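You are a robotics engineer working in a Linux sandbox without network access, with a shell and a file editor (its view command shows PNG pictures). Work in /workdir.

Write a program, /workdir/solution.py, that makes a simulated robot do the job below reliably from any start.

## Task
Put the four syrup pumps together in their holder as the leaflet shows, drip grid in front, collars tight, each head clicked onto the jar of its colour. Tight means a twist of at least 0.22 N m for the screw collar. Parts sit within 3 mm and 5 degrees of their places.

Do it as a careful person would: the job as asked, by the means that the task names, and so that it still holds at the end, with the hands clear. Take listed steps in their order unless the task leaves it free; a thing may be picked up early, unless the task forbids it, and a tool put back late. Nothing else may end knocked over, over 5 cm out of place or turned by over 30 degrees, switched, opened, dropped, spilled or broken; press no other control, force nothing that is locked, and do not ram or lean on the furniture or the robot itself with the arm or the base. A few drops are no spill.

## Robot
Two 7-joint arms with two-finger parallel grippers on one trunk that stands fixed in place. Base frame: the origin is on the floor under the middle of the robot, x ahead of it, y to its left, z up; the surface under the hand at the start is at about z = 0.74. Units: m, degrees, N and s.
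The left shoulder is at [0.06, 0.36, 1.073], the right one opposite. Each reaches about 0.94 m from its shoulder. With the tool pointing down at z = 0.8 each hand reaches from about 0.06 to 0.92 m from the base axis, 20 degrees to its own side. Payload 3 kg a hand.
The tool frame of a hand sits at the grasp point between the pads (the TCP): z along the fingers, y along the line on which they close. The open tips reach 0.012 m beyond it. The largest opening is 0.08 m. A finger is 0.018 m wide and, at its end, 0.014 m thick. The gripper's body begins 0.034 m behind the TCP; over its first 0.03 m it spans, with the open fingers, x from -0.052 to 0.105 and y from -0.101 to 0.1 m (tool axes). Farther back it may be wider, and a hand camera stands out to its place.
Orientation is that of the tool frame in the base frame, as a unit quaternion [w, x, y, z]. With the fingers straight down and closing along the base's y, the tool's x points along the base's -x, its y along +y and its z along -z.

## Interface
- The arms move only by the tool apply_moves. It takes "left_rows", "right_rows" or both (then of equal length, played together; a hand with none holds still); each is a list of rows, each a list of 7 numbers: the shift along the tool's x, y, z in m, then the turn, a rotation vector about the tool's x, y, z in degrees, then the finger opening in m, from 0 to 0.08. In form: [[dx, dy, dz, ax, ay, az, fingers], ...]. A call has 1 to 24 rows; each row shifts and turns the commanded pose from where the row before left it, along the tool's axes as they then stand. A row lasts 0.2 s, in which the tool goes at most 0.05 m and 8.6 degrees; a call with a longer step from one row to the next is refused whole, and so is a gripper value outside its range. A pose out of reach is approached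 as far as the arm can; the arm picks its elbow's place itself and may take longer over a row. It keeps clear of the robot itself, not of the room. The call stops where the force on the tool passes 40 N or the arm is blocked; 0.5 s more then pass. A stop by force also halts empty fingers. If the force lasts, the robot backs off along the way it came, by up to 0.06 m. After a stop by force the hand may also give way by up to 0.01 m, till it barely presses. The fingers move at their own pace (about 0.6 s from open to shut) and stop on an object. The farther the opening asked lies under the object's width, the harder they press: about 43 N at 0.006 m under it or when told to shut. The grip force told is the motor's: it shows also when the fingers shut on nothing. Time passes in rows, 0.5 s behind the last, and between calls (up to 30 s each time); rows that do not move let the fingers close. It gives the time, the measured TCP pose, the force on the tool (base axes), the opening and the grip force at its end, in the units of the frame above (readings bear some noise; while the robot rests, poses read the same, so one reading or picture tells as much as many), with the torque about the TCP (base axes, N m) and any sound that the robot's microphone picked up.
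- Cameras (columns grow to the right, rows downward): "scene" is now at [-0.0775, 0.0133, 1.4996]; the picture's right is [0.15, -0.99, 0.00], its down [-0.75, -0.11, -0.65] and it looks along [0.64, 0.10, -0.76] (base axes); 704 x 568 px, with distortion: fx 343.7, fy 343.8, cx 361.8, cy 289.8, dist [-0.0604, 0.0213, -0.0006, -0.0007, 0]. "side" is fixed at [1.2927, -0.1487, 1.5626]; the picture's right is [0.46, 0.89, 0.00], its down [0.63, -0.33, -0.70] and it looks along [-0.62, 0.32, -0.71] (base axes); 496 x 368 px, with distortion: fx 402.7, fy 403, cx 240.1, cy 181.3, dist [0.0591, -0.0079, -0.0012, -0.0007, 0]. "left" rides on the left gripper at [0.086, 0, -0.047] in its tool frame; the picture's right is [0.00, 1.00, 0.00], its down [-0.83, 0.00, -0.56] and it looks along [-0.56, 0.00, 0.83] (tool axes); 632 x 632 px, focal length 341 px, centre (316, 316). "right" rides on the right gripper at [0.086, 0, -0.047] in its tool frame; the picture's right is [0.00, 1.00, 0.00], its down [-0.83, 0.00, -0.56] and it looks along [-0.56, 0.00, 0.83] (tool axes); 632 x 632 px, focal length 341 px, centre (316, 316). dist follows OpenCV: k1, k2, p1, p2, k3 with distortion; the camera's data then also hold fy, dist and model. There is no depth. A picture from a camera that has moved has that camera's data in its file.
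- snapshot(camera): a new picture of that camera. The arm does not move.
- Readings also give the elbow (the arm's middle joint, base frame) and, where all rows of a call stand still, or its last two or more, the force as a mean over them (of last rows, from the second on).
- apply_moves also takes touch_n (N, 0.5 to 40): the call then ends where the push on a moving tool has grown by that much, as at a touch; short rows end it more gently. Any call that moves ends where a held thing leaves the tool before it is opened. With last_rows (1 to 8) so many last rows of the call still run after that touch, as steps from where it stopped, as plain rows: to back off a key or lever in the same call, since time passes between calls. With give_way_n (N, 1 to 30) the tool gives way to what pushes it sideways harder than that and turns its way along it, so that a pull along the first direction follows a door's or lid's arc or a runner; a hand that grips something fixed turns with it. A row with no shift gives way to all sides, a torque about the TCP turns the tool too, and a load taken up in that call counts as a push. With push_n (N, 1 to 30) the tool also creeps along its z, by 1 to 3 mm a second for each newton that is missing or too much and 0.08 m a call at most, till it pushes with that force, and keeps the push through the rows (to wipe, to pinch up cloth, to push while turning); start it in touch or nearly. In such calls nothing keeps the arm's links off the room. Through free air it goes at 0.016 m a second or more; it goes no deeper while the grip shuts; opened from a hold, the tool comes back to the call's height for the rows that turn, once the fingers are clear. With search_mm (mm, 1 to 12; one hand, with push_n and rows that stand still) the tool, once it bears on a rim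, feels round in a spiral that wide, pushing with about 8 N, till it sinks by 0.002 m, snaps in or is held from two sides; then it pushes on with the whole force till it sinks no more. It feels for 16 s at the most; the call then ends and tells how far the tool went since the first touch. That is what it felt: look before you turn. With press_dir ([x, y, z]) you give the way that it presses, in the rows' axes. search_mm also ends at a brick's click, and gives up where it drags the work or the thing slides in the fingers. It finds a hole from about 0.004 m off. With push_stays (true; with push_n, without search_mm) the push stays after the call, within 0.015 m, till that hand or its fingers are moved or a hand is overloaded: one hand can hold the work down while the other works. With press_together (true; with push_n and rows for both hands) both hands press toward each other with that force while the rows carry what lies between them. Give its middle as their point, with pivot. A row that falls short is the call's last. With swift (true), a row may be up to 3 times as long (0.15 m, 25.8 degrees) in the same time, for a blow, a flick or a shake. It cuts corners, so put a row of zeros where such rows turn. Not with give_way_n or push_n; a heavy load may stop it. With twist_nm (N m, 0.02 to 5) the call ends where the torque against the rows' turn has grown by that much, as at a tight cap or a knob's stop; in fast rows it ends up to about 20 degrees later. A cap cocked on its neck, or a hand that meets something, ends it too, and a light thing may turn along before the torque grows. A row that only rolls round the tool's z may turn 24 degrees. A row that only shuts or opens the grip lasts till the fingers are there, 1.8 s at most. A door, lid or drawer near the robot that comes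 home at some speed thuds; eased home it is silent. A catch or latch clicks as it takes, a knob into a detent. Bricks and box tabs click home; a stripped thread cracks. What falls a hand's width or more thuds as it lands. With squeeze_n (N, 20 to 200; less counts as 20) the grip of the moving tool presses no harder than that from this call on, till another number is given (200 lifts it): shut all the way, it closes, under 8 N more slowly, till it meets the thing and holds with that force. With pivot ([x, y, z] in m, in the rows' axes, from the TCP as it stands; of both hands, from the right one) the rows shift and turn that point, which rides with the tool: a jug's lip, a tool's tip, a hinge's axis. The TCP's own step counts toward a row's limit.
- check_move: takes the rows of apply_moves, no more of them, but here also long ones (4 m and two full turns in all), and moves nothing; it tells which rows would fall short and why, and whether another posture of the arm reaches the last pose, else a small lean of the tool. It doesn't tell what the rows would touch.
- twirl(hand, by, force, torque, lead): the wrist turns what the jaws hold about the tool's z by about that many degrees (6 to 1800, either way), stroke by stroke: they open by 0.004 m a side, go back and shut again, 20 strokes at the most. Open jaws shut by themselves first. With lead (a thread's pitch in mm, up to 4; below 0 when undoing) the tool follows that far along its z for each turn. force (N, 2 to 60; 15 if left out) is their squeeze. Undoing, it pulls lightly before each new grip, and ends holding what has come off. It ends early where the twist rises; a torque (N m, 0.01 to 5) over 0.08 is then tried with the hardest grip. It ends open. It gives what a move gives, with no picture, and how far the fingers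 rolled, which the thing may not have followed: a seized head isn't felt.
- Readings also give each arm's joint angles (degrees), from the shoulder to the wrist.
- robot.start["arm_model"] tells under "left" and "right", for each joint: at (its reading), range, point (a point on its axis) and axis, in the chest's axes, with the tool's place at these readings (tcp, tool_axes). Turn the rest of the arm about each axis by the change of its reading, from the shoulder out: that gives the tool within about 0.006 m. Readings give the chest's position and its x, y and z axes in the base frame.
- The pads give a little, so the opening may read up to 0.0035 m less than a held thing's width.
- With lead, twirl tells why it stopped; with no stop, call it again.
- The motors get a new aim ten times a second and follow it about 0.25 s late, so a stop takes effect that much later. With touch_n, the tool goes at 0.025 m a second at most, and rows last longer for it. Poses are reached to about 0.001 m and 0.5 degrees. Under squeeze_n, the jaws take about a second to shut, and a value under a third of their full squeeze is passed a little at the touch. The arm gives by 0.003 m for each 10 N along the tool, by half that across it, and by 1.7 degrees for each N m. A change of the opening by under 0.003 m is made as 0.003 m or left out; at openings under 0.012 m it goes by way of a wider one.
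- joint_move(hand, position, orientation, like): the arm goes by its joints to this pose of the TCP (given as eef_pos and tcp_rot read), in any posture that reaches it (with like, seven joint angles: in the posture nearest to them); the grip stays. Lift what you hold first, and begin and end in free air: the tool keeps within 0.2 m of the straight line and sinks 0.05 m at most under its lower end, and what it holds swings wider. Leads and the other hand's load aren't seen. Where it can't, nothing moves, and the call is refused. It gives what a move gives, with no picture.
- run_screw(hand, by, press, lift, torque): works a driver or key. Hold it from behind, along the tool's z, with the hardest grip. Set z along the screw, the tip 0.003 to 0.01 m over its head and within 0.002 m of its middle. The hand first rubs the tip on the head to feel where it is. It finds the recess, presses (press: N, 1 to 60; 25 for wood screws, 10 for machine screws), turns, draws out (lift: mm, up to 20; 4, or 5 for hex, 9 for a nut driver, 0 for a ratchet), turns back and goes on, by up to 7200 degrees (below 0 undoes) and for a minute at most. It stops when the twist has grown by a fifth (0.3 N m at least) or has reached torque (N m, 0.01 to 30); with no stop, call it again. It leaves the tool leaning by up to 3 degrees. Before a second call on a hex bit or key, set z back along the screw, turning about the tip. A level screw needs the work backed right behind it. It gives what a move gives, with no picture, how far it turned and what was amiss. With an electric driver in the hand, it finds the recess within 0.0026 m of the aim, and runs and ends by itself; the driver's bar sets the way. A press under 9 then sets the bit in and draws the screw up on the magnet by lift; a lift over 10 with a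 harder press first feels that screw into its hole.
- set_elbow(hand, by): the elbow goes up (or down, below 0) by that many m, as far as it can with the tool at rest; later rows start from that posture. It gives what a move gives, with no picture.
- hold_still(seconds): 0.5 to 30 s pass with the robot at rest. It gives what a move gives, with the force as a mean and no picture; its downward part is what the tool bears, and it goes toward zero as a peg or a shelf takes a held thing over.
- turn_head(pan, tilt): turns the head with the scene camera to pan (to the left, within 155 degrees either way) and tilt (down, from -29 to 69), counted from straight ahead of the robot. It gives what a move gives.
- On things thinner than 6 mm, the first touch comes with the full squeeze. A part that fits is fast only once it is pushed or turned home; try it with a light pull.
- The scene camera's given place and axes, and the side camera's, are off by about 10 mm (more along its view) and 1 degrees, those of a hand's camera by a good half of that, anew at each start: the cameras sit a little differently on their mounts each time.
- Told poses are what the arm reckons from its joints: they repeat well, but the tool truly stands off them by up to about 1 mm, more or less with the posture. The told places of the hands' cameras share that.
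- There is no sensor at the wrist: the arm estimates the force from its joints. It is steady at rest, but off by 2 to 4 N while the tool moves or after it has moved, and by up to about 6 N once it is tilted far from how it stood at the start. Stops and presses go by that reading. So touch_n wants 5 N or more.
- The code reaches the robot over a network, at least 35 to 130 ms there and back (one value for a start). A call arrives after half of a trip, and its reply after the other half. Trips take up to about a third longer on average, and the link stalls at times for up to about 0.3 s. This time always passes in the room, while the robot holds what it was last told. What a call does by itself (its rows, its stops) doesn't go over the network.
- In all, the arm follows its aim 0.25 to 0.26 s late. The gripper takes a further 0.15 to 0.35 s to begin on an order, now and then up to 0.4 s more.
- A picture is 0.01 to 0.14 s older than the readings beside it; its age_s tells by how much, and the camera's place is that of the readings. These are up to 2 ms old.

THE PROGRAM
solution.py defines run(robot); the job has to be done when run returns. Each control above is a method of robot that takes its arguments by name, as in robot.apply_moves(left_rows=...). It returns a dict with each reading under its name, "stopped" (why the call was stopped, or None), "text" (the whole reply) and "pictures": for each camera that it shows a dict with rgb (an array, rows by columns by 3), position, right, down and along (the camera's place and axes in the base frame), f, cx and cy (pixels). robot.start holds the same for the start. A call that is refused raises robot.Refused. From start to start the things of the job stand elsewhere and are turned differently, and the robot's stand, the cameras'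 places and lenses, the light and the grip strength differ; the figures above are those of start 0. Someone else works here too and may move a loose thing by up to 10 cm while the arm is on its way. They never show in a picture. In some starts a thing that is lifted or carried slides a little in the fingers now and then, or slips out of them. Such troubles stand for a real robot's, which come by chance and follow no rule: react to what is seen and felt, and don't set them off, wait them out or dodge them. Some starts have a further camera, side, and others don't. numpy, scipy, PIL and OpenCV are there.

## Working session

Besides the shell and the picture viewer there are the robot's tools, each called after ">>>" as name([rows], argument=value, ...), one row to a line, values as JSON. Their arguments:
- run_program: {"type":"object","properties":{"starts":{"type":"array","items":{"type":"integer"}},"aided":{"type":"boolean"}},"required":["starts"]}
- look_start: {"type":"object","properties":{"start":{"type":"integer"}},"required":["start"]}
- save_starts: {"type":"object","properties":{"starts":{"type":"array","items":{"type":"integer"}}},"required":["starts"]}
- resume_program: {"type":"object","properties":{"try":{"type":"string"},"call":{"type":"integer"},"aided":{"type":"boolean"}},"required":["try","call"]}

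Start 0 reads:
time: 0.0
left_eef_pos: [0.4592, 0.3368, 1.0945]
left_tcp_rot: [0.0, -0.001, 1.0, 0.0]
left_force: [0.0, 0.0, 0.0]
left_ft_torque: [0.0, 0.0, 0.0]
left_opening: 0.08
left_gripper_force: 0.1
left_joint angles: [2.1, -27.1, 1.1, 142.6, 0.6, 64.5, 2.9]
left_elbow: [-0.0111, 0.361, 1.392]
right_eef_pos: [0.6656, -0.1537, 1.0132]
right_tcp_rot: [0.0, 0.0, 1.0, 0.0]
right_force: [0.0, 0.0, 0.0]
right_ft_torque: [0.0, 0.0, 0.0]
right_opening: 0.08
right_gripper_force: 0.0
right_joint angles: [14.4, 18.8, 4.9, 102.0, -1.8, 59.2, 20.0]
right_elbow: [0.232, -0.308, 1.346]
chest position: [-0.0, 0.0001, 1.073]
chest axes: [[1.0, 0.0, 0.0], [0.0, 1.0, 0.0], [0.0, 0.0, 1.0]]
head pan, tilt: [8.7, 49.3]
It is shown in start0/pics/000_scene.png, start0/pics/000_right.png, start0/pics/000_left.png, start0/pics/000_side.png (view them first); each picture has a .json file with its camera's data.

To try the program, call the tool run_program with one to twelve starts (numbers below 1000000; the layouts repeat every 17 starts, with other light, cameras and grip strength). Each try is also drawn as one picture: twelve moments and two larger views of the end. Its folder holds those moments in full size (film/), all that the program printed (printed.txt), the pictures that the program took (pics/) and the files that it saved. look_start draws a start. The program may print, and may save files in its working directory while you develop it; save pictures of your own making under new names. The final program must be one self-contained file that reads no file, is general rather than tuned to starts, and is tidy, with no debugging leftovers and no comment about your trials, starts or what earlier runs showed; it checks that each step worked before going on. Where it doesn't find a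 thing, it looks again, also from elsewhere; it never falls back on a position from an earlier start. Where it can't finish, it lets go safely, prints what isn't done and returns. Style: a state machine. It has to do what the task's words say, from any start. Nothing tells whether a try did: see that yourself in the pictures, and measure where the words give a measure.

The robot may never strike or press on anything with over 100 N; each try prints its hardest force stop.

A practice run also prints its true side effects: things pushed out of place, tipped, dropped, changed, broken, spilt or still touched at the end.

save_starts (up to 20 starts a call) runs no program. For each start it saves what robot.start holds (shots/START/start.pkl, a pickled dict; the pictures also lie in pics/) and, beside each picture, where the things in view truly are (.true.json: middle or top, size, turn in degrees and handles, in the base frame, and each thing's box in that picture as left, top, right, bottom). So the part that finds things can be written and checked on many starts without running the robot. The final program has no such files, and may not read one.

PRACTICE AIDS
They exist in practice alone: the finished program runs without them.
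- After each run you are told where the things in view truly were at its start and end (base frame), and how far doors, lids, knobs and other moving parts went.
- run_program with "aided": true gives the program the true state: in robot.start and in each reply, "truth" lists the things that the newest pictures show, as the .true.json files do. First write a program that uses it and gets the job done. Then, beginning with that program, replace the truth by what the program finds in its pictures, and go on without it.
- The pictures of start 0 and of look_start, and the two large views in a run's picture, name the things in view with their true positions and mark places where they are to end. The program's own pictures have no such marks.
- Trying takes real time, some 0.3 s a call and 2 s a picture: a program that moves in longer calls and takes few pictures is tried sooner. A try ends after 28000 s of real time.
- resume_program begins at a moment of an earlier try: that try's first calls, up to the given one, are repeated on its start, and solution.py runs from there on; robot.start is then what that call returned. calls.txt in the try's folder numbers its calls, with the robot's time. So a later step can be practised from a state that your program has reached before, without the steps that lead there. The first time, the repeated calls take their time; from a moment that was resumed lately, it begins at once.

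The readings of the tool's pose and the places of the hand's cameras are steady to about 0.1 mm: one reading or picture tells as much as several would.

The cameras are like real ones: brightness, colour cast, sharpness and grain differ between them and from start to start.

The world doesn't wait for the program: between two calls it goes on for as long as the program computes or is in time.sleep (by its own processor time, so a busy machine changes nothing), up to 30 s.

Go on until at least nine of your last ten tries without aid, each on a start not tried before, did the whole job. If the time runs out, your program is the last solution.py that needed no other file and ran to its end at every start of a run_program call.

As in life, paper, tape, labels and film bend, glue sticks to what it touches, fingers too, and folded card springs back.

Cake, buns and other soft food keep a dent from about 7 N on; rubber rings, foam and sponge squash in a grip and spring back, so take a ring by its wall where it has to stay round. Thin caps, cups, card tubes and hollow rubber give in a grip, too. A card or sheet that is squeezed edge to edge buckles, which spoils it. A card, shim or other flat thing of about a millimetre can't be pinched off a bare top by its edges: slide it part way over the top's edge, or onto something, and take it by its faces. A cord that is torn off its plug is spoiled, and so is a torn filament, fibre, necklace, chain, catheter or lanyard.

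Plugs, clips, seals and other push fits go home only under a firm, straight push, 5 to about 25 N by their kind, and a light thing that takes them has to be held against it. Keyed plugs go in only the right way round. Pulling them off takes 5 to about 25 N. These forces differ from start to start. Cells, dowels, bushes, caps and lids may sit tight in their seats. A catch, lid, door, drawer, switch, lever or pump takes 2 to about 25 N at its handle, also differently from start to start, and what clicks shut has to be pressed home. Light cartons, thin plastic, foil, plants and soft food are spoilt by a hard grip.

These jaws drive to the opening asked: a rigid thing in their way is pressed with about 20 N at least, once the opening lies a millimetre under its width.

```bash
cd /workdir; ls -laR . | head -50; for f in start0/pics/*.json; do echo $f; cat $f; echo; done; nproc; free -g; python3 -c "import cv2, scipy, numpy; print(cv2.__version__, scipy.__version__, numpy.__version__)"; python3 --version
```

```text
.:
total 16
drwxr-xr-x  4 agent agent 4096 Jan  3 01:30 .
drwxr-xr-x 22 root  root  4096 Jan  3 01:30 ..
drwxr-xr-x  2 agent agent 4096 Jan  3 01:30 pics
drwxr-xr-x  3 agent agent 4096 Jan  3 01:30 start0

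./pics:
total 8
drwxr-xr-x 2 agent agent 4096 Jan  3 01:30 .
drwxr-xr-x 4 agent agent 4096 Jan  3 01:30 ..

./start0:
total 12
drwxr-xr-x 3 agent agent 4096 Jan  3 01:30 .
drwxr-xr-x 4 agent agent 4096 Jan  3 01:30 ..
drwxr-xr-x 2 agent agent 4096 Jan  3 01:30 pics

./start0/pics:
total 1804
drwxr-xr-x 2 agent agent   4096 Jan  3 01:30 .
drwxr-xr-x 3 agent agent   4096 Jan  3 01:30 ..
-rw-r--r-- 1 agent agent    197 Jan  1  1970 000_left.json
-rw-r--r-- 1 agent agent 543684 Jan  1  1970 000_left.png
-rw-r--r-- 1 agent agent    196 Jan  1  1970 000_right.json
-rw-r--r-- 1 agent agent 479264 Jan  1  1970 000_right.png
-rw-r--r-- 1 agent agent    279 Jan  1  1970 000_scene.json
-rw-r--r-- 1 agent agent 484763 Jan  1  1970 000_scene.png
-rw-r--r-- 1 agent agent    278 Jan  1  1970 000_side.json
-rw-r--r-- 1 agent agent 303912 Jan  1  1970 000_side.png
start0/pics/000_left.json
{"position": [0.3733, 0.3372, 1.1413], "right": [-0.0002, 1.0, -0.0011], "down": [0.8254, 0.0007, 0.5645], "along": [0.5645, -0.0008, -0.8254], "f": 340.6, "cx": 316.0, "cy": 316.0, "age_s": 0.028}
start0/pics/000_right.json
{"position": [0.5803, -0.1538, 1.0593], "right": [0.0007, 1.0, -0.0004], "down": [0.8257, -0.0003, 0.564], "along": [0.564, -0.0007, -0.8257], "f": 340.6, "cx": 316.0, "cy": 316.0, "age_s": 0.039}
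start0/pics/000_scene.json
{"position": [-0.0775, 0.0133, 1.4996], "right": [0.1515, -0.9885, 0.0], "down": [-0.7491, -0.1148, -0.6524], "along": [0.6449, 0.0989, -0.7579], "f": 343.7, "cx": 361.8, "cy": 289.8, "fy": 343.8, "dist": [-0.0604, 0.0213, -0.0006, -0.0007, 0], "model": "radial", "age_s": 0.025}
start0/pics/000_side.json
{"position": [1.2927, -0.1487, 1.5626], "right": [0.4602, 0.8878, 0.0], "down": [0.6315, -0.3273, -0.7029], "along": [-0.6241, 0.3235, -0.7112], "f": 402.7, "cx": 240.1, "cy": 181.3, "fy": 403.0, "dist": [0.0591, -0.0079, -0.0012, -0.0007, 0], "model": "radial", "age_s": 0.022}
2
               total        used        free      shared  buff/cache   available
Mem:               3           0           3           0           0           3
Swap:              0           0           0
4.12.0 1.16.1 2.3.5
Python 3.13.15
```

View /workdir/start0/pics/000_scene.png

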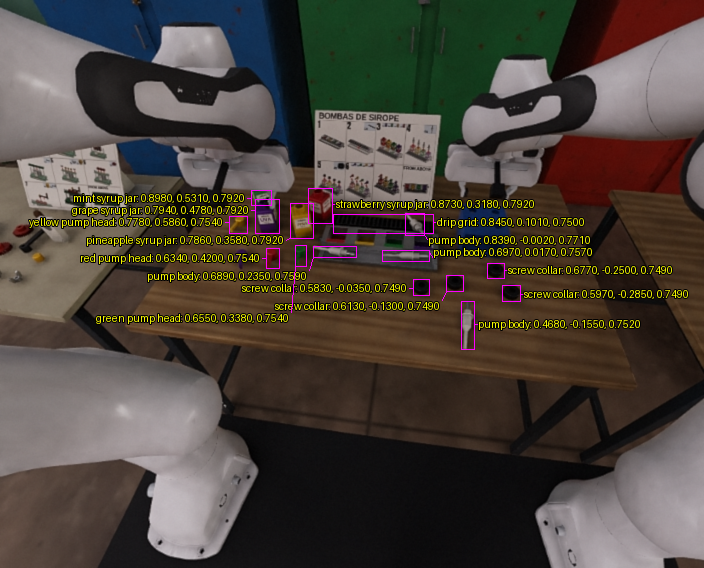

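View /workdir/start0/pics/000_right.png

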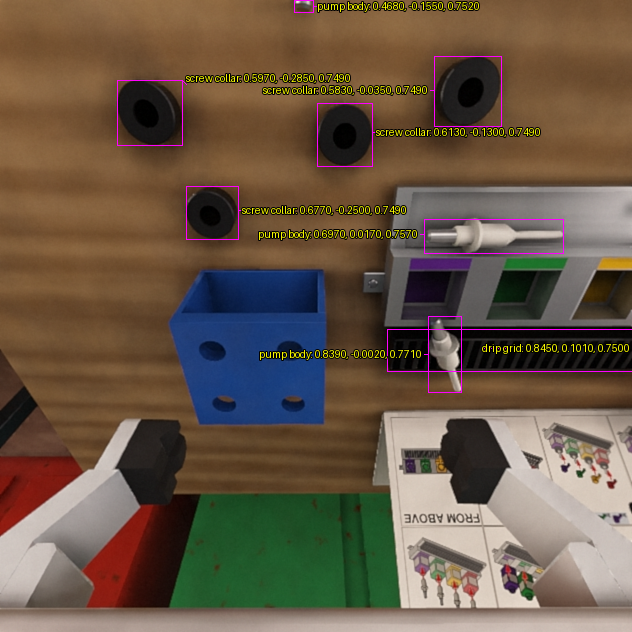

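View /workdir/start0/pics/000_left.png

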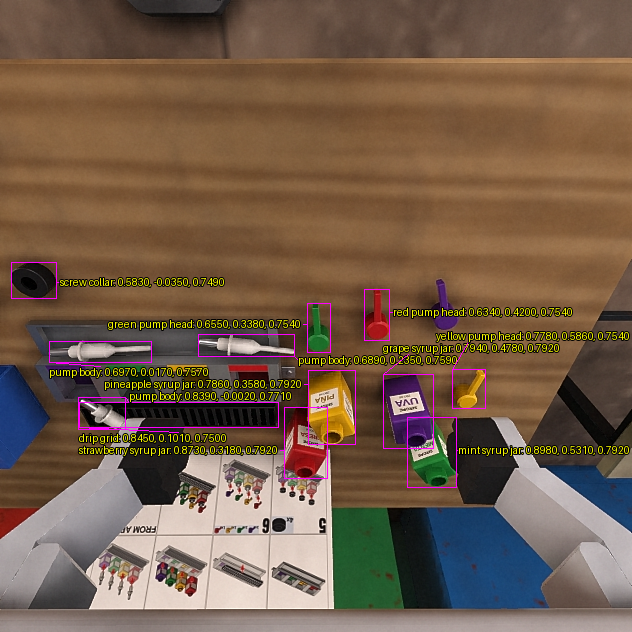

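View /workdir/start0/pics/000_side.png

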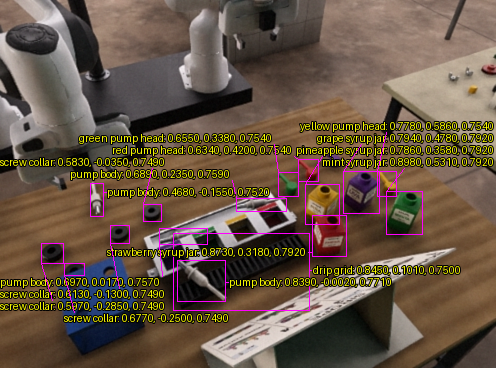

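>>> save_starts(starts=[0,1,2,3,4,5,6,7,8,9,10,11,12,13,14,15,16])

```text
shots/0: start.pkl, pics/000_scene.true.json, pics/000_right.true.json, pics/000_left.true.json, pics/000_side.true.json
shots/1: start.pkl, pics/000_scene.true.json, pics/000_right.true.json, pics/000_left.true.json, pics/000_side.true.json
shots/2: start.pkl, pics/000_scene.true.json, pics/000_right.true.json, pics/000_left.true.json, pics/000_side.true.json
shots/3: start.pkl, pics/000_scene.true.json, pics/000_right.true.json, pics/000_left.true.json, pics/000_side.true.json
shots/4: start.pkl, pics/000_scene.true.json, pics/000_right.true.json, pics/000_left.true.json, pics/000_side.true.json
shots/5: start.pkl, pics/000_scene.true.json, pics/000_right.true.json, pics/000_left.true.json, pics/000_side.true.json
shots/6: start.pkl, pics/000_scene.true.json, pics/000_right.true.json, pics/000_left.true.json, pics/000_side.true.json
shots/7: start.pkl, pics/000_scene.true.json, pics/000_right.true.json, pics/000_left.true.json, pics/000_side.true.json
shots/8: start.pkl, pics/000_scene.true.json, pics/000_right.true.json, pics/000_left.true.json, pics/000_side.true.json
shots/9: start.pkl, pics/000_scene.true.json, pics/000_right.true.json, pics/000_left.true.json, pics/000_side.true.json
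shots/10: start.pkl, pics/000_scene.true.json, pics/000_right.true.json, pics/000_left.true.json, pics/000_side.true.json
shots/11: start.pkl, pics/000_scene.true.json, pics/000_right.true.json, pics/000_left.true.json, pics/000_side.true.json
shots/12: start.pkl, pics/000_scene.true.json, pics/000_right.true.json, pics/000_left.true.json, pics/000_side.true.json
shots/13: start.pkl, pics/000_scene.true.json, pics/000_right.true.json, pics/000_left.true.json, pics/000_side.true.json
shots/14: start.pkl, pics/000_scene.true.json, pics/000_right.true.json, pics/000_left.true.json, pics/000_side.true.json
shots/15: start.pkl, pics/000_scene.true.json, pics/000_right.true.json, pics/000_left.true.json, pics/000_side.true.json
shots/16: start.pkl, pics/000_scene.true.json, pics/000_right.true.json, pics/000_left.true.json, pics/000_side.true.json
```

```bash
cd /workdir; ls shots/0 shots/0/pics; cat shots/0/pics/000_right.true.json; echo; python3 -c "
import pickle
d=pickle.load(open('shots/0/start.pkl','rb'))
for k,v in d.items():
    if k=='pictures':
        for c,p in v.items(): print(c,{a:(b.shape if hasattr(b,'shape') and b.size>10 else b) for a,b in p.items()})
    else: print(k,':',v)
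"
```

```text
shots/0:
pics
start.pkl

shots/0/pics:
000_left.json
000_left.png
000_left.true.json
000_right.json
000_right.png
000_right.true.json
000_scene.json
000_scene.png
000_scene.true.json
000_side.json
000_side.png
000_side.true.json
{"time_s": 0.0, "things": [{"name": "drip grid", "centre": [0.845, 0.101, 0.75], "size": [0.33, 0.05, 0.02], "yaw": -90.0, "tilt": 0, "foot_top_z": [0.74, 0.76], "box": [387, 329, 632, 371]}, {"name": "strawberry syrup jar", "centre": [0.873, 0.318, 0.792], "size": [0.056, 0.056, 0.104], "yaw": -109.0, "tilt": 0, "foot_top_z": [0.74, 0.844]}, {"name": "pump body", "centre": [0.839, -0.002, 0.771], "size": [0.032, 0.032, 0.138], "yaw": -76.0, "tilt": 82, "foot_top_z": [0.739, 0.802], "box": [428, 316, 461, 392]}, {"name": "pineapple syrup jar", "centre": [0.786, 0.358, 0.792], "size": [0.056, 0.056, 0.104], "yaw": -68.0, "tilt": 0, "foot_top_z": [0.74, 0.844]}, {"name": "pump body", "centre": [0.689, 0.235, 0.759], "size": [0.032, 0.032, 0.138], "yaw": 174.0, "tilt": 87, "foot_top_z": [0.733, 0.784]}, {"name": "mint syrup jar", "centre": [0.898, 0.531, 0.792], "size": [0.056, 0.056, 0.104], "yaw": -57.0, "tilt": 0, "foot_top_z": [0.74, 0.844]}, {"name": "pump body", "centre": [0.468, -0.155, 0.752], "size": [0.032, 0.032, 0.138], "yaw": 83.0, "tilt": 83, "foot_top_z": [0.725, 0.78], "box": [294, 0, 313, 12]}, {"name": "grape syrup jar", "centre": [0.794, 0.478, 0.792], "size": [0.056, 0.056, 0.104], "yaw": -76.0, "tilt": 0, "foot_top_z": [0.74, 0.844]}, {"name": "pump body", "centre": [0.697, 0.017, 0.757], "size": [0.032, 0.032, 0.138], "yaw": -3.0, "tilt": 83, "foot_top_z": [0.73, 0.783], "box": [424, 219, 563, 253]}, {"name": "screw collar", "centre": [0.583, -0.035, 0.749], "size": [0.044, 0.044, 0.019], "yaw": 47.0, "tilt": 0,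 "foot_top_z": [0.74, 0.759], "box": [434, 56, 501, 126]}, {"name": "red pump head", "centre": [0.634, 0.42, 0.754], "size": [0.032, 0.076, 0.028], "yaw": -85.0, "tilt": 0, "foot_top_z": [0.74, 0.768]}, {"name": "screw collar", "centre": [0.613, -0.13, 0.749], "size": [0.044, 0.044, 0.019], "yaw": -1.0, "tilt": 0, "foot_top_z": [0.74, 0.759], "box": [317, 103, 372, 166]}, {"name": "yellow pump head", "centre": [0.778, 0.586, 0.754], "size": [0.032, 0.076, 0.028], "yaw": -100.0, "tilt": 0, "foot_top_z": [0.74, 0.768]}, {"name": "screw collar", "centre": [0.597, -0.285, 0.749], "size": [0.044, 0.044, 0.019], "yaw": -79.0, "tilt": 0, "foot_top_z": [0.74, 0.759], "box": [117, 80, 182, 145]}, {"name": "green pump head", "centre": [0.655, 0.338, 0.754], "size": [0.032, 0.076, 0.028], "yaw": -86.0, "tilt": 0, "foot_top_z": [0.74, 0.768]}, {"name": "screw collar", "centre": [0.677, -0.25, 0.749], "size": [0.044, 0.044, 0.019], "yaw": -80.0, "tilt": 0, "foot_top_z": [0.74, 0.759], "box": [186, 186, 238, 239]}]}
stopped : None
text : time: 0.0
left_eef_pos: [0.4592, 0.3368, 1.0945]
left_tcp_rot: [0.0, -0.001, 1.0, 0.0]
left_force: [0.0, 0.0, 0.0]
left_ft_torque: [0.0, 0.0, 0.0]
left_opening: 0.08
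left_gripper_force: 0.1
left_joint angles: [2.1, -27.1, 1.1, 142.6, 0.6, 64.5, 2.9]
left_elbow: [-0.0111, 0.361, 1.392]
right_eef_pos: [0.6656, -0.1537, 1.0132]
right_tcp_rot: [0.0, 0.0, 1.0, 0.0]
right_force: [0.0, 0.0, 0.0]
right_ft_torque: [0.0, 0.0, 0.0]
right_opening: 0.08
right_gripper_force: 0.0
right_joint angles: [14.4, 18.8, 4.9, 102.0, -1.8, 59.2, 20.0]
right_elbow: [0.232, -0.308, 1.346]
chest position: [-0.0, 0.0001, 1.073]
chest axes: [[1.0, 0.0, 0.0], [0.0, 1.0, 0.0], [0.0, 0.0, 1.0]]
head pan, tilt: [8.7, 49.3]
time : 0.0
left_eef_pos : [0.4592, 0.3368, 1.0945]
left_tcp_rot : [0.0, -0.001, 1.0, 0.0]
left_force : [0.0, 0.0, 0.0]
left_ft_torque : [0.0, 0.0, 0.0]
left_opening : 0.08
left_gripper_force : 0.1
left_joint angles : [2.1, -27.1, 1.1, 142.6, 0.6, 64.5, 2.9]
left_elbow : [-0.0111, 0.361, 1.392]
right_eef_pos : [0.6656, -0.1537, 1.0132]
right_tcp_rot : [0.0, 0.0, 1.0, 0.0]
right_force : [0.0, 0.0, 0.0]
right_ft_torque : [0.0, 0.0, 0.0]
right_opening : 0.08
right_gripper_force : 0.0
right_joint angles : [14.4, 18.8, 4.9, 102.0, -1.8, 59.2, 20.0]
right_elbow : [0.232, -0.308, 1.346]
chest position : [-0.0, 0.0001, 1.073]
chest axes : [[1.0, 0.0, 0.0], [0.0, 1.0, 0.0], [0.0, 0.0, 1.0]]
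head pan, tilt : [8.7, 49.3]
scene {'position': array([-0.0775,  0.0133,  1.4996]), 'right': array([ 0.1515, -0.9885,  0.    ]), 'down': array([-0.7491, -0.1148, -0.6524]), 'along': array([ 0.6449,  0.0989, -0.7579]), 'f': 343.7, 'cx': 361.8, 'cy': 289.8, 'fy': 343.8, 'dist': array([-0.0604,  0.0213, -0.0006, -0.0007,  0.    ]), 'model': 'radial', 'age_s': 0.025, 'rgb': (568, 704, 3)}
right {'position': array([ 0.5803, -0.1538,  1.0593]), 'right': array([ 7.e-04,  1.e+00, -4.e-04]), 'down': array([ 8.257e-01, -3.000e-04,  5.640e-01]), 'along': array([ 5.640e-01, -7.000e-04, -8.257e-01]), 'f': 340.6, 'cx': 316.0, 'cy': 316.0, 'age_s': 0.039, 'rgb': (632, 632, 3)}
left {'position': array([0.3733, 0.3372, 1.1413]), 'right': array([-2.0e-04,  1.0e+00, -1.1e-03]), 'down': array([8.254e-01, 7.000e-04, 5.645e-01]), 'along': array([ 5.645e-01, -8.000e-04, -8.254e-01]), 'f': 340.6, 'cx': 316.0, 'cy': 316.0, 'age_s': 0.028, 'rgb': (632, 632, 3)}
side {'position': array([ 1.2927, -0.1487,  1.5626]), 'right': array([0.4602, 0.8878, 0.    ]), 'down': array([ 0.6315, -0.3273, -0.7029]), 'along': array([-0.6241,  0.3235, -0.7112]), 'f': 402.7, 'cx': 240.1, 'cy': 181.3, 'fy': 403.0, 'dist': array([ 0.0591, -0.0079, -0.0012, -0.0007,  0.    ]), 'model': 'radial', 'age_s': 0.022, 'rgb': (368, 496, 3)}
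arm_model : {'left': {'at': [2.11, -27.12, 1.11, 142.57, 0.57, 64.5, 2.92], 'range': [[-164.0, 164.0], [-99.0, 99.0], [-164.0, 164.0], [6.0, 174.0], [-164.0, 164.0], [-33.0, 179.0], [-209.0, 119.0]], 'point': [[0.06, 0.36, 0.0], [0.06, 0.36, 0.0], [-0.0839, 0.3653, 0.2813], [-0.0106, 0.361, 0.3189], [0.371, 0.3412, 0.2283], [0.371, 0.3412, 0.2283], [0.459, 0.3368, 0.1214]], 'axis': [[0.0, 0.0, -1.0], [0.0368, 0.9993, 0.0], [0.4555, -0.0168, -0.8901], [0.054, 0.9985, 0.0088], [-0.9018, 0.0449, 0.4298], [0.0497, 0.9988, -0.0002], [-0.0008, 0.0003, 1.0]], 'slides': [False, False, False, False, False, False, False], 'tcp': [0.4591, 0.3367, 0.0214], 'tool_axes': [[-1.0, -0.0012, -0.0008], [-0.0012, 1.0, -0.0003], [0.0008, -0.0003, -1.0]]}, 'right': {'at': [14.41, 18.78, 4.9, 102.04, -1.8, 59.23, 19.96], 'range': [[-164.0, 164.0], [-99.0, 99.0], [-164.0, 164.0], [6.0, 174.0], [-164.0, 164.0], [-33.0, 179.0], [-209.0, 119.0]], 'point': [[0.06, -0.36, 0.0], [0.06, -0.36, 0.0], [0.1586, -0.3347, 0.2992], [0.2322, -0.3085, 0.2727], [0.5828, -0.1838, 0.1472], [0.5828, -0.1838, 0.1472], [0.6656, -0.1536, 0.0403]], 'axis': [[0.0, 0.0, 1.0], [-0.2488, 0.9686, 0.0], [0.3119, 0.0801, 0.9467], [-0.3263, 0.9449, 0.0275], [0.8076, 0.2938, -0.5113], [-0.3416, 0.9399, 0.0005], [0.0001, 0.0005, -1.0]], 'slides': [False, False, False, False, False, False, False], 'tcp': [0.6656, -0.1536, -0.0597], 'tool_axes': [[-1.0, -0.0002, -0.0001], [-0.0002, 1.0, 0.0005], [0.0001, 0.0005, -1.0]]}}
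```

```bash
cd /workdir; python3 -c "
import json,glob
for s in range(17):
    th={}
    for f in glob.glob(f'shots/{s}/pics/*.true.json'):
        for t in json.load(open(f))['things']:
            th[(t['name'],tuple(t['centre']))]=t
    print('---',s)
    for k in sorted(th): t=th[k]; print('  ',t['name'],t['centre'],t['yaw'],t['tilt'], {a:b for a,b in t.items() if a not in('name','centre','yaw','tilt','size','foot_top_z','box')} or '')
" | head -150
python3 -c "
import pickle,cv2,numpy as np
ims=[]
for s in range(17):
    d=pickle.load(open(f'/workdir/shots/{s}/start.pkl','rb'))
    print(s,d['left_eef_pos'],d['right_eef_pos'],d['head pan, tilt'] if 'head pan, tilt' in d else None, list(d['pictures']), d['chest position'])
    ims.append(d['pictures']['scene']['rgb'][80:400,100:640])
ims.append(ims[0]*0)
for k in range(3):
    g=np.vstack([np.hstack(ims[6*k+2*r:6*k+2*r+2]) for r in range(3)])
    cv2.imwrite(f'/tmp/g{k}.png',cv2.resize(g[:,:,::-1],None,fx=1.4,fy=1.4,interpolation=cv2.INTER_CUBIC))
"
```

```text
--- 0
   drip grid [0.845, 0.101, 0.75] -90.0 0 
   grape syrup jar [0.794, 0.478, 0.792] -76.0 0 
   green pump head [0.655, 0.338, 0.754] -86.0 0 
   mint syrup jar [0.898, 0.531, 0.792] -57.0 0 
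   pineapple syrup jar [0.786, 0.358, 0.792] -68.0 0 
   pump body [0.468, -0.155, 0.752] 83.0 83 
   pump body [0.689, 0.235, 0.759] 174.0 87 
   pump body [0.697, 0.017, 0.757] -3.0 83 
   pump body [0.839, -0.002, 0.771] -76.0 82 
   red pump head [0.634, 0.42, 0.754] -85.0 0 
   screw collar [0.583, -0.035, 0.749] 47.0 0 
   screw collar [0.597, -0.285, 0.749] -79.0 0 
   screw collar [0.613, -0.13, 0.749] -1.0 0 
   screw collar [0.677, -0.25, 0.749] -80.0 0 
   strawberry syrup jar [0.873, 0.318, 0.792] -109.0 0 
   yellow pump head [0.778, 0.586, 0.754] -100.0 0 
--- 1
   drip grid [0.801, 0.041, 0.75] -95.0 0 
   grape syrup jar [0.739, 0.367, 0.792] -83.0 0 
   green pump head [0.563, 0.218, 0.754] -48.0 0 
   mint syrup jar [0.838, 0.419, 0.792] -106.0 0 
   pineapple syrup jar [0.722, 0.273, 0.792] -92.0 0 
   pump body [0.718, 0.05, 0.777] -59.0 89 
   pump body [0.776, -0.407, 0.752] 78.0 83 
   pump body [0.802, -0.195, 0.752] 99.0 83 
   pump body [0.936, -0.287, 0.752] -90.0 83 
   red pump head [0.62, 0.308, 0.754] 78.0 0 
   screw collar [0.602, -0.239, 0.749] -30.0 0 
   screw collar [0.604, -0.369, 0.749] -11.0 0 
   screw collar [0.64, -0.456, 0.749] 88.0 0 
   screw collar [0.681, -0.436, 0.749] -10.0 0 
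   strawberry syrup jar [0.801, 0.276, 0.792] -98.0 0 
   yellow pump head [0.739, 0.463, 0.754] -67.0 0 
--- 2
   drip grid [0.749, 0.044, 0.75] -94.0 0 
   grape syrup jar [0.687, 0.426, 0.792] -86.0 0 
   green pump head [0.47, 0.231, 0.754] -103.0 0 
   mint syrup jar [0.865, 0.365, 0.792] -68.0 0 
   pineapple syrup jar [0.667, 0.31, 0.792] -103.0 0 
   pump body [0.397, -0.193, 0.752] 111.0 83 
   pump body [0.484, -0.456, 0.752] 141.0 83 
   pump body [0.512, -0.024, 0.752] 154.0 83 
   pump body [0.571, -0.025, 0.758] 159.0 87 
   red pump head [0.471, 0.307, 0.754] -112.0 0 
   screw collar [0.484, -0.281, 0.749] -60.0 0 
   screw collar [0.55, -0.181, 0.749] 172.0 0 
   screw collar [0.569, -0.311, 0.749] -122.0 0 
   screw collar [0.656, -0.414, 0.749] -33.0 0 
   strawberry syrup jar [0.755, 0.301, 0.792] -104.0 0 
   yellow pump head [0.553, 0.529, 0.754] -130.0 0 
--- 3
   drip grid [0.752, 0.075, 0.75] -92.0 0 
   grape syrup jar [0.702, 0.434, 0.792] -92.0 0 
   green pump head [0.451, 0.242, 0.754] -68.0 0 
   mint syrup jar [0.784, 0.471, 0.792] -104.0 0 
   pineapple syrup jar [0.719, 0.305, 0.792] -111.0 0 
   pump body [0.508, -0.482, 0.752] 70.0 83 
   pump body [0.587, 0.058, 0.756] 8.0 83 
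   pump body [0.67, -0.096, 0.777] 31.0 89 
   pump body [0.917, -0.235, 0.752] -114.0 83 
   red pump head [0.541, 0.362, 0.754] -94.0 0 
   screw collar [0.506, -0.184, 0.749] -61.0 0 
   screw collar [0.529, -0.257, 0.749] 171.0 0 
   screw collar [0.578, -0.391, 0.749] 130.0 0 
   screw collar [0.766, -0.374, 0.749] -82.0 0 
   strawberry syrup jar [0.823, 0.34, 0.792] 54.0 0 
   yellow pump head [0.665, 0.542, 0.754] 137.0 0 
--- 4
   drip grid [0.742, -0.014, 0.75] -97.0 0 
   grape syrup jar [0.695, 0.322, 0.792] -69.0 0 
   green pump head [0.45, 0.138, 0.754] -55.0 0 
   mint syrup jar [0.881, 0.28, 0.792] -81.0 0 
   pineapple syrup jar [0.671, 0.214, 0.792] -97.0 0 
   pump body [0.361, -0.291, 0.752] -124.0 83 
   pump body [0.551, -0.459, 0.752] -90.0 83 
   pump body [0.707, -0.271, 0.752] -89.0 83 
   pump body [0.739, -0.563, 0.752] -42.0 83 
   red pump head [0.575, 0.257, 0.754] -83.0 0 
   screw collar [0.494, -0.235, 0.749] -105.0 0 
   screw collar [0.582, -0.336, 0.749] -100.0 0 
   screw collar [0.59, -0.542, 0.749] 84.0 0 
   screw collar [0.653, -0.481, 0.749] -86.0 0 
   strawberry syrup jar [0.775, 0.209, 0.792] -100.0 0 
   yellow pump head [0.453, 0.252, 0.754] -134.0 0 
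--- 5
   drip grid [0.753, 0.16, 0.75] -98.0 0 
   grape syrup jar [0.665, 0.496, 0.792] 94.0 0 
   green pump head [0.495, 0.331, 0.754] -102.0 0 
   mint syrup jar [0.797, 0.545, 0.792] -97.0 0 
   pineapple syrup jar [0.662, 0.412, 0.792] 3.0 0 
   pump body [0.598, 0.011, 0.758] -4.0 87 
   pump body [0.713, -0.056, 0.752] -97.0 83 
   pump body [0.757, -0.295, 0.752] 134.0 83 
   pump body [0.867, -0.169, 0.752] -80.0 83 
   red pump head [0.477, 0.395, 0.754] -93.0 0 
   screw collar [0.454, -0.122, 0.749] -98.0 0 
   screw collar [0.517, -0.228, 0.749] -117.0 0 
   screw collar [0.582, -0.078, 0.749] -173.0 0 
   screw collar [0.649, -0.308, 0.749] -92.0 0 
   strawberry syrup jar [0.772, 0.44, 0.792] -67.0 0 
   yellow pump head [0.532, 0.59, 0.754] 66.0 0 
--- 6
   drip grid [0.772, 0.135, 0.75] -97.0 0 
   grape syrup jar [0.677, 0.496, 0.792] -70.0 0 
   green pump head [0.499, 0.233, 0.754] -103.0 0 
   mint syrup jar [0.767, 0.5, 0.792] -75.0 0 
   pineapple syrup jar [0.679, 0.377, 0.792] -89.0 0 
   pump body [0.552, -0.044, 0.763] -39.0 105 
   pump body [0.579, 0.074, 0.756] 159.0 83 
   pump body [0.627, -0.102, 0.753] -91.0 83 
   pump body [0.787, -0.354, 0.752] -115.0 83 
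   red pump head [0.453, 0.301, 0.754] -67.0 0 
   screw collar [0.473, -0.17, 0.749] -117.0 0 
   screw collar [0.543, -0.345, 0.749] -102.0 0 
   screw collar [0.553, -0.132, 0.749] -127.0 0 
   screw collar [0.655, -0.376, 0.749] -94.0 0 
   strawberry syrup jar [0.765, 0.403, 0.792] 167.0 0 
   yellow pump head [0.579, 0.565, 0.754] -88.0 0 
--- 7
   drip grid [0.752, 0.006, 0.75] -89.0 0 
   grape syrup jar [0.684, 0.404, 0.792] -92.0 0 
   green pump head [0.628, 0.295, 0.754] -81.0 0 
   mint syrup jar [0.801, 0.475, 0.792] -53.0 0 
   pineapple syrup jar [0.77, 0.318, 0.792] -83.0 0 
   pump body [0.467, -0.26, 0.752] 116.0 83 
   pump body [0.49, 0.014, 0.752] 167.0 83 
   pump body [0.828, -0.31, 0.752] 17.0 83 
   pump body [0.833, -0.025, 0.752] -17.0 83 
   red pump head [0.474, 0.289, 0.754] -54.0 0 
   screw collar [0.524, -0.433, 0.749] 147.0 0 
   screw collar [0.573, -0.152, 0.749] 69.0 0 
   screw collar [0.593, -0.309, 0.749] 27.0 0 
   screw collar [0.605, -0.393, 0.749] -89.0 0 
   strawberry syrup jar [0.79, 0.235, 0.792] 72.0 0 
   yellow pump head [0.464, 0.447, 0.754] -63.0 0 
--- 8
   drip grid [0.538, 0.048, 0.75] 95.0 0 
   grape syrup jar [0.578, -0.325, 0.792] 84.0 0 
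   green pump head [0.805, -0.157, 0.754] -145.0 0 
   mint syrup jar [0.477, -0.372, 0.792] 128.0 0 
   pineapple syrup jar [0.586, -0.175, 0.792] 85.0 0 
   pump body [0.493, 0.49, 0.752] -12.0 83 
   pump body [0.673, 0.581, 0.752] 76.0 83 
   pump body [0.72, 0.188, 0.758] -171.0 87 
   pump body [0.919, 0.454, 0.752] -7.0 83 
   red pump head [0.705, -0.262, 0.754] 73.0 0 
   screw collar [0.665, 0.474, 0.749] 96.0 0 
   screw collar [0.73, 0.356, 0.749] -117.0 0 
   screw collar [0.758, 0.261, 0.749] -6.0 0 
0 [0.4592, 0.3368, 1.0945] [0.6656, -0.1537, 1.0132] [8.7, 49.3] ['scene', 'right', 'left', 'side'] [-0.0, 0.0001, 1.073]
1 [0.5765, 0.2812, 1.0322] [0.4834, -0.187, 1.079] [-5.6, 36.4] ['scene', 'right', 'left', 'side'] [-0.0, -0.0001, 1.0731]
2 [0.5603, 0.3286, 0.9875] [0.6555, -0.2109, 1.0196] [0.0, 50.0] ['scene', 'right', 'left', 'side'] [0.0001, -0.0001, 1.0729]
3 [0.6065, 0.3443, 1.0724] [0.5789, -0.1862, 1.0828] [-1.0, 46.8] ['scene', 'right', 'left', 'side'] [-0.0001, 0.0001, 1.073]
4 [0.5722, 0.2131, 1.0192] [0.5161, -0.3114, 1.0169] [-4.2, 49.6] ['scene', 'right', 'left', 'side'] [0.0001, 0.0, 1.0729]
5 [0.505, 0.384, 1.0027] [0.6652, -0.1275, 1.0582] [11.6, 44.1] ['scene', 'right', 'left', 'side'] [0.0002, -0.0, 1.073]
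6 [0.5726, 0.2979, 1.0208] [0.5072, -0.1854, 0.9973] [7.0, 47.1] ['scene', 'right', 'left', 'side'] [-0.0, -0.0001, 1.073]
7 [0.4885, 0.2875, 0.9977] [0.5562, -0.2225, 1.0714] [0.1, 48.6] ['scene', 'right', 'left', 'side'] [0.0002, -0.0002, 1.0731]
8 [0.5752, 0.3004, 1.0152] [0.5978, -0.153, 1.0431] [5.2, 49.3] ['scene', 'right', 'left', 'side'] [0.0, 0.0001, 1.073]
9 [0.5377, 0.3867, 1.0473] [0.6863, -0.1343, 1.0694] [8.0, 48.0] ['scene', 'right', 'left', 'side'] [0.0, -0.0, 1.0729]
10 [0.3239, 0.6866, 0.9955] [0.5043, -0.1818, 1.0218] [1.9, 52.9] ['scene', 'right', 'left', 'side'] [-0.0001, -0.0002, 1.0729]
11 [0.5086, 0.1491, 1.0511] [0.5391, -0.2751, 1.0297] [-1.7, 47.3] ['scene', 'right', 'left', 'side'] [-0.0, 0.0001, 1.0729]
12 [0.5782, 0.3117, 1.0792] [0.5076, -0.1779, 1.0323] [5.1, 48.5] ['scene', 'right', 'left', 'side'] [-0.0001, -0.0, 1.0729]
13 [0.5016, 0.1244, 1.0943] [0.5226, -0.3455, 1.0477] [0.2, 50.7] ['scene', 'right', 'left', 'side'] [-0.0, 0.0001, 1.0729]
14 [0.6156, 0.2748, 1.0786] [0.51, -0.2283, 1.0819] [-4.7, 43.2] ['scene', 'right', 'left', 'side'] [-0.0, 0.0002, 1.0729]
15 [0.5581, 0.2173, 1.0075] [0.5528, -0.2666, 1.0342] [0.3, 52.2] ['scene', 'right', 'left', 'side'] [-0.0001, -0.0, 1.0729]
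16 [0.6564, 0.1564, 1.0176] [0.5127, -0.3658, 1.0083] [-8.7, 48.2] ['scene', 'right', 'left', 'side'] [-0.0001, -0.0001, 1.0731]Exception ignored on flushing sys.stdout:
BrokenPipeError: [Errno 32] Broken pipe
```

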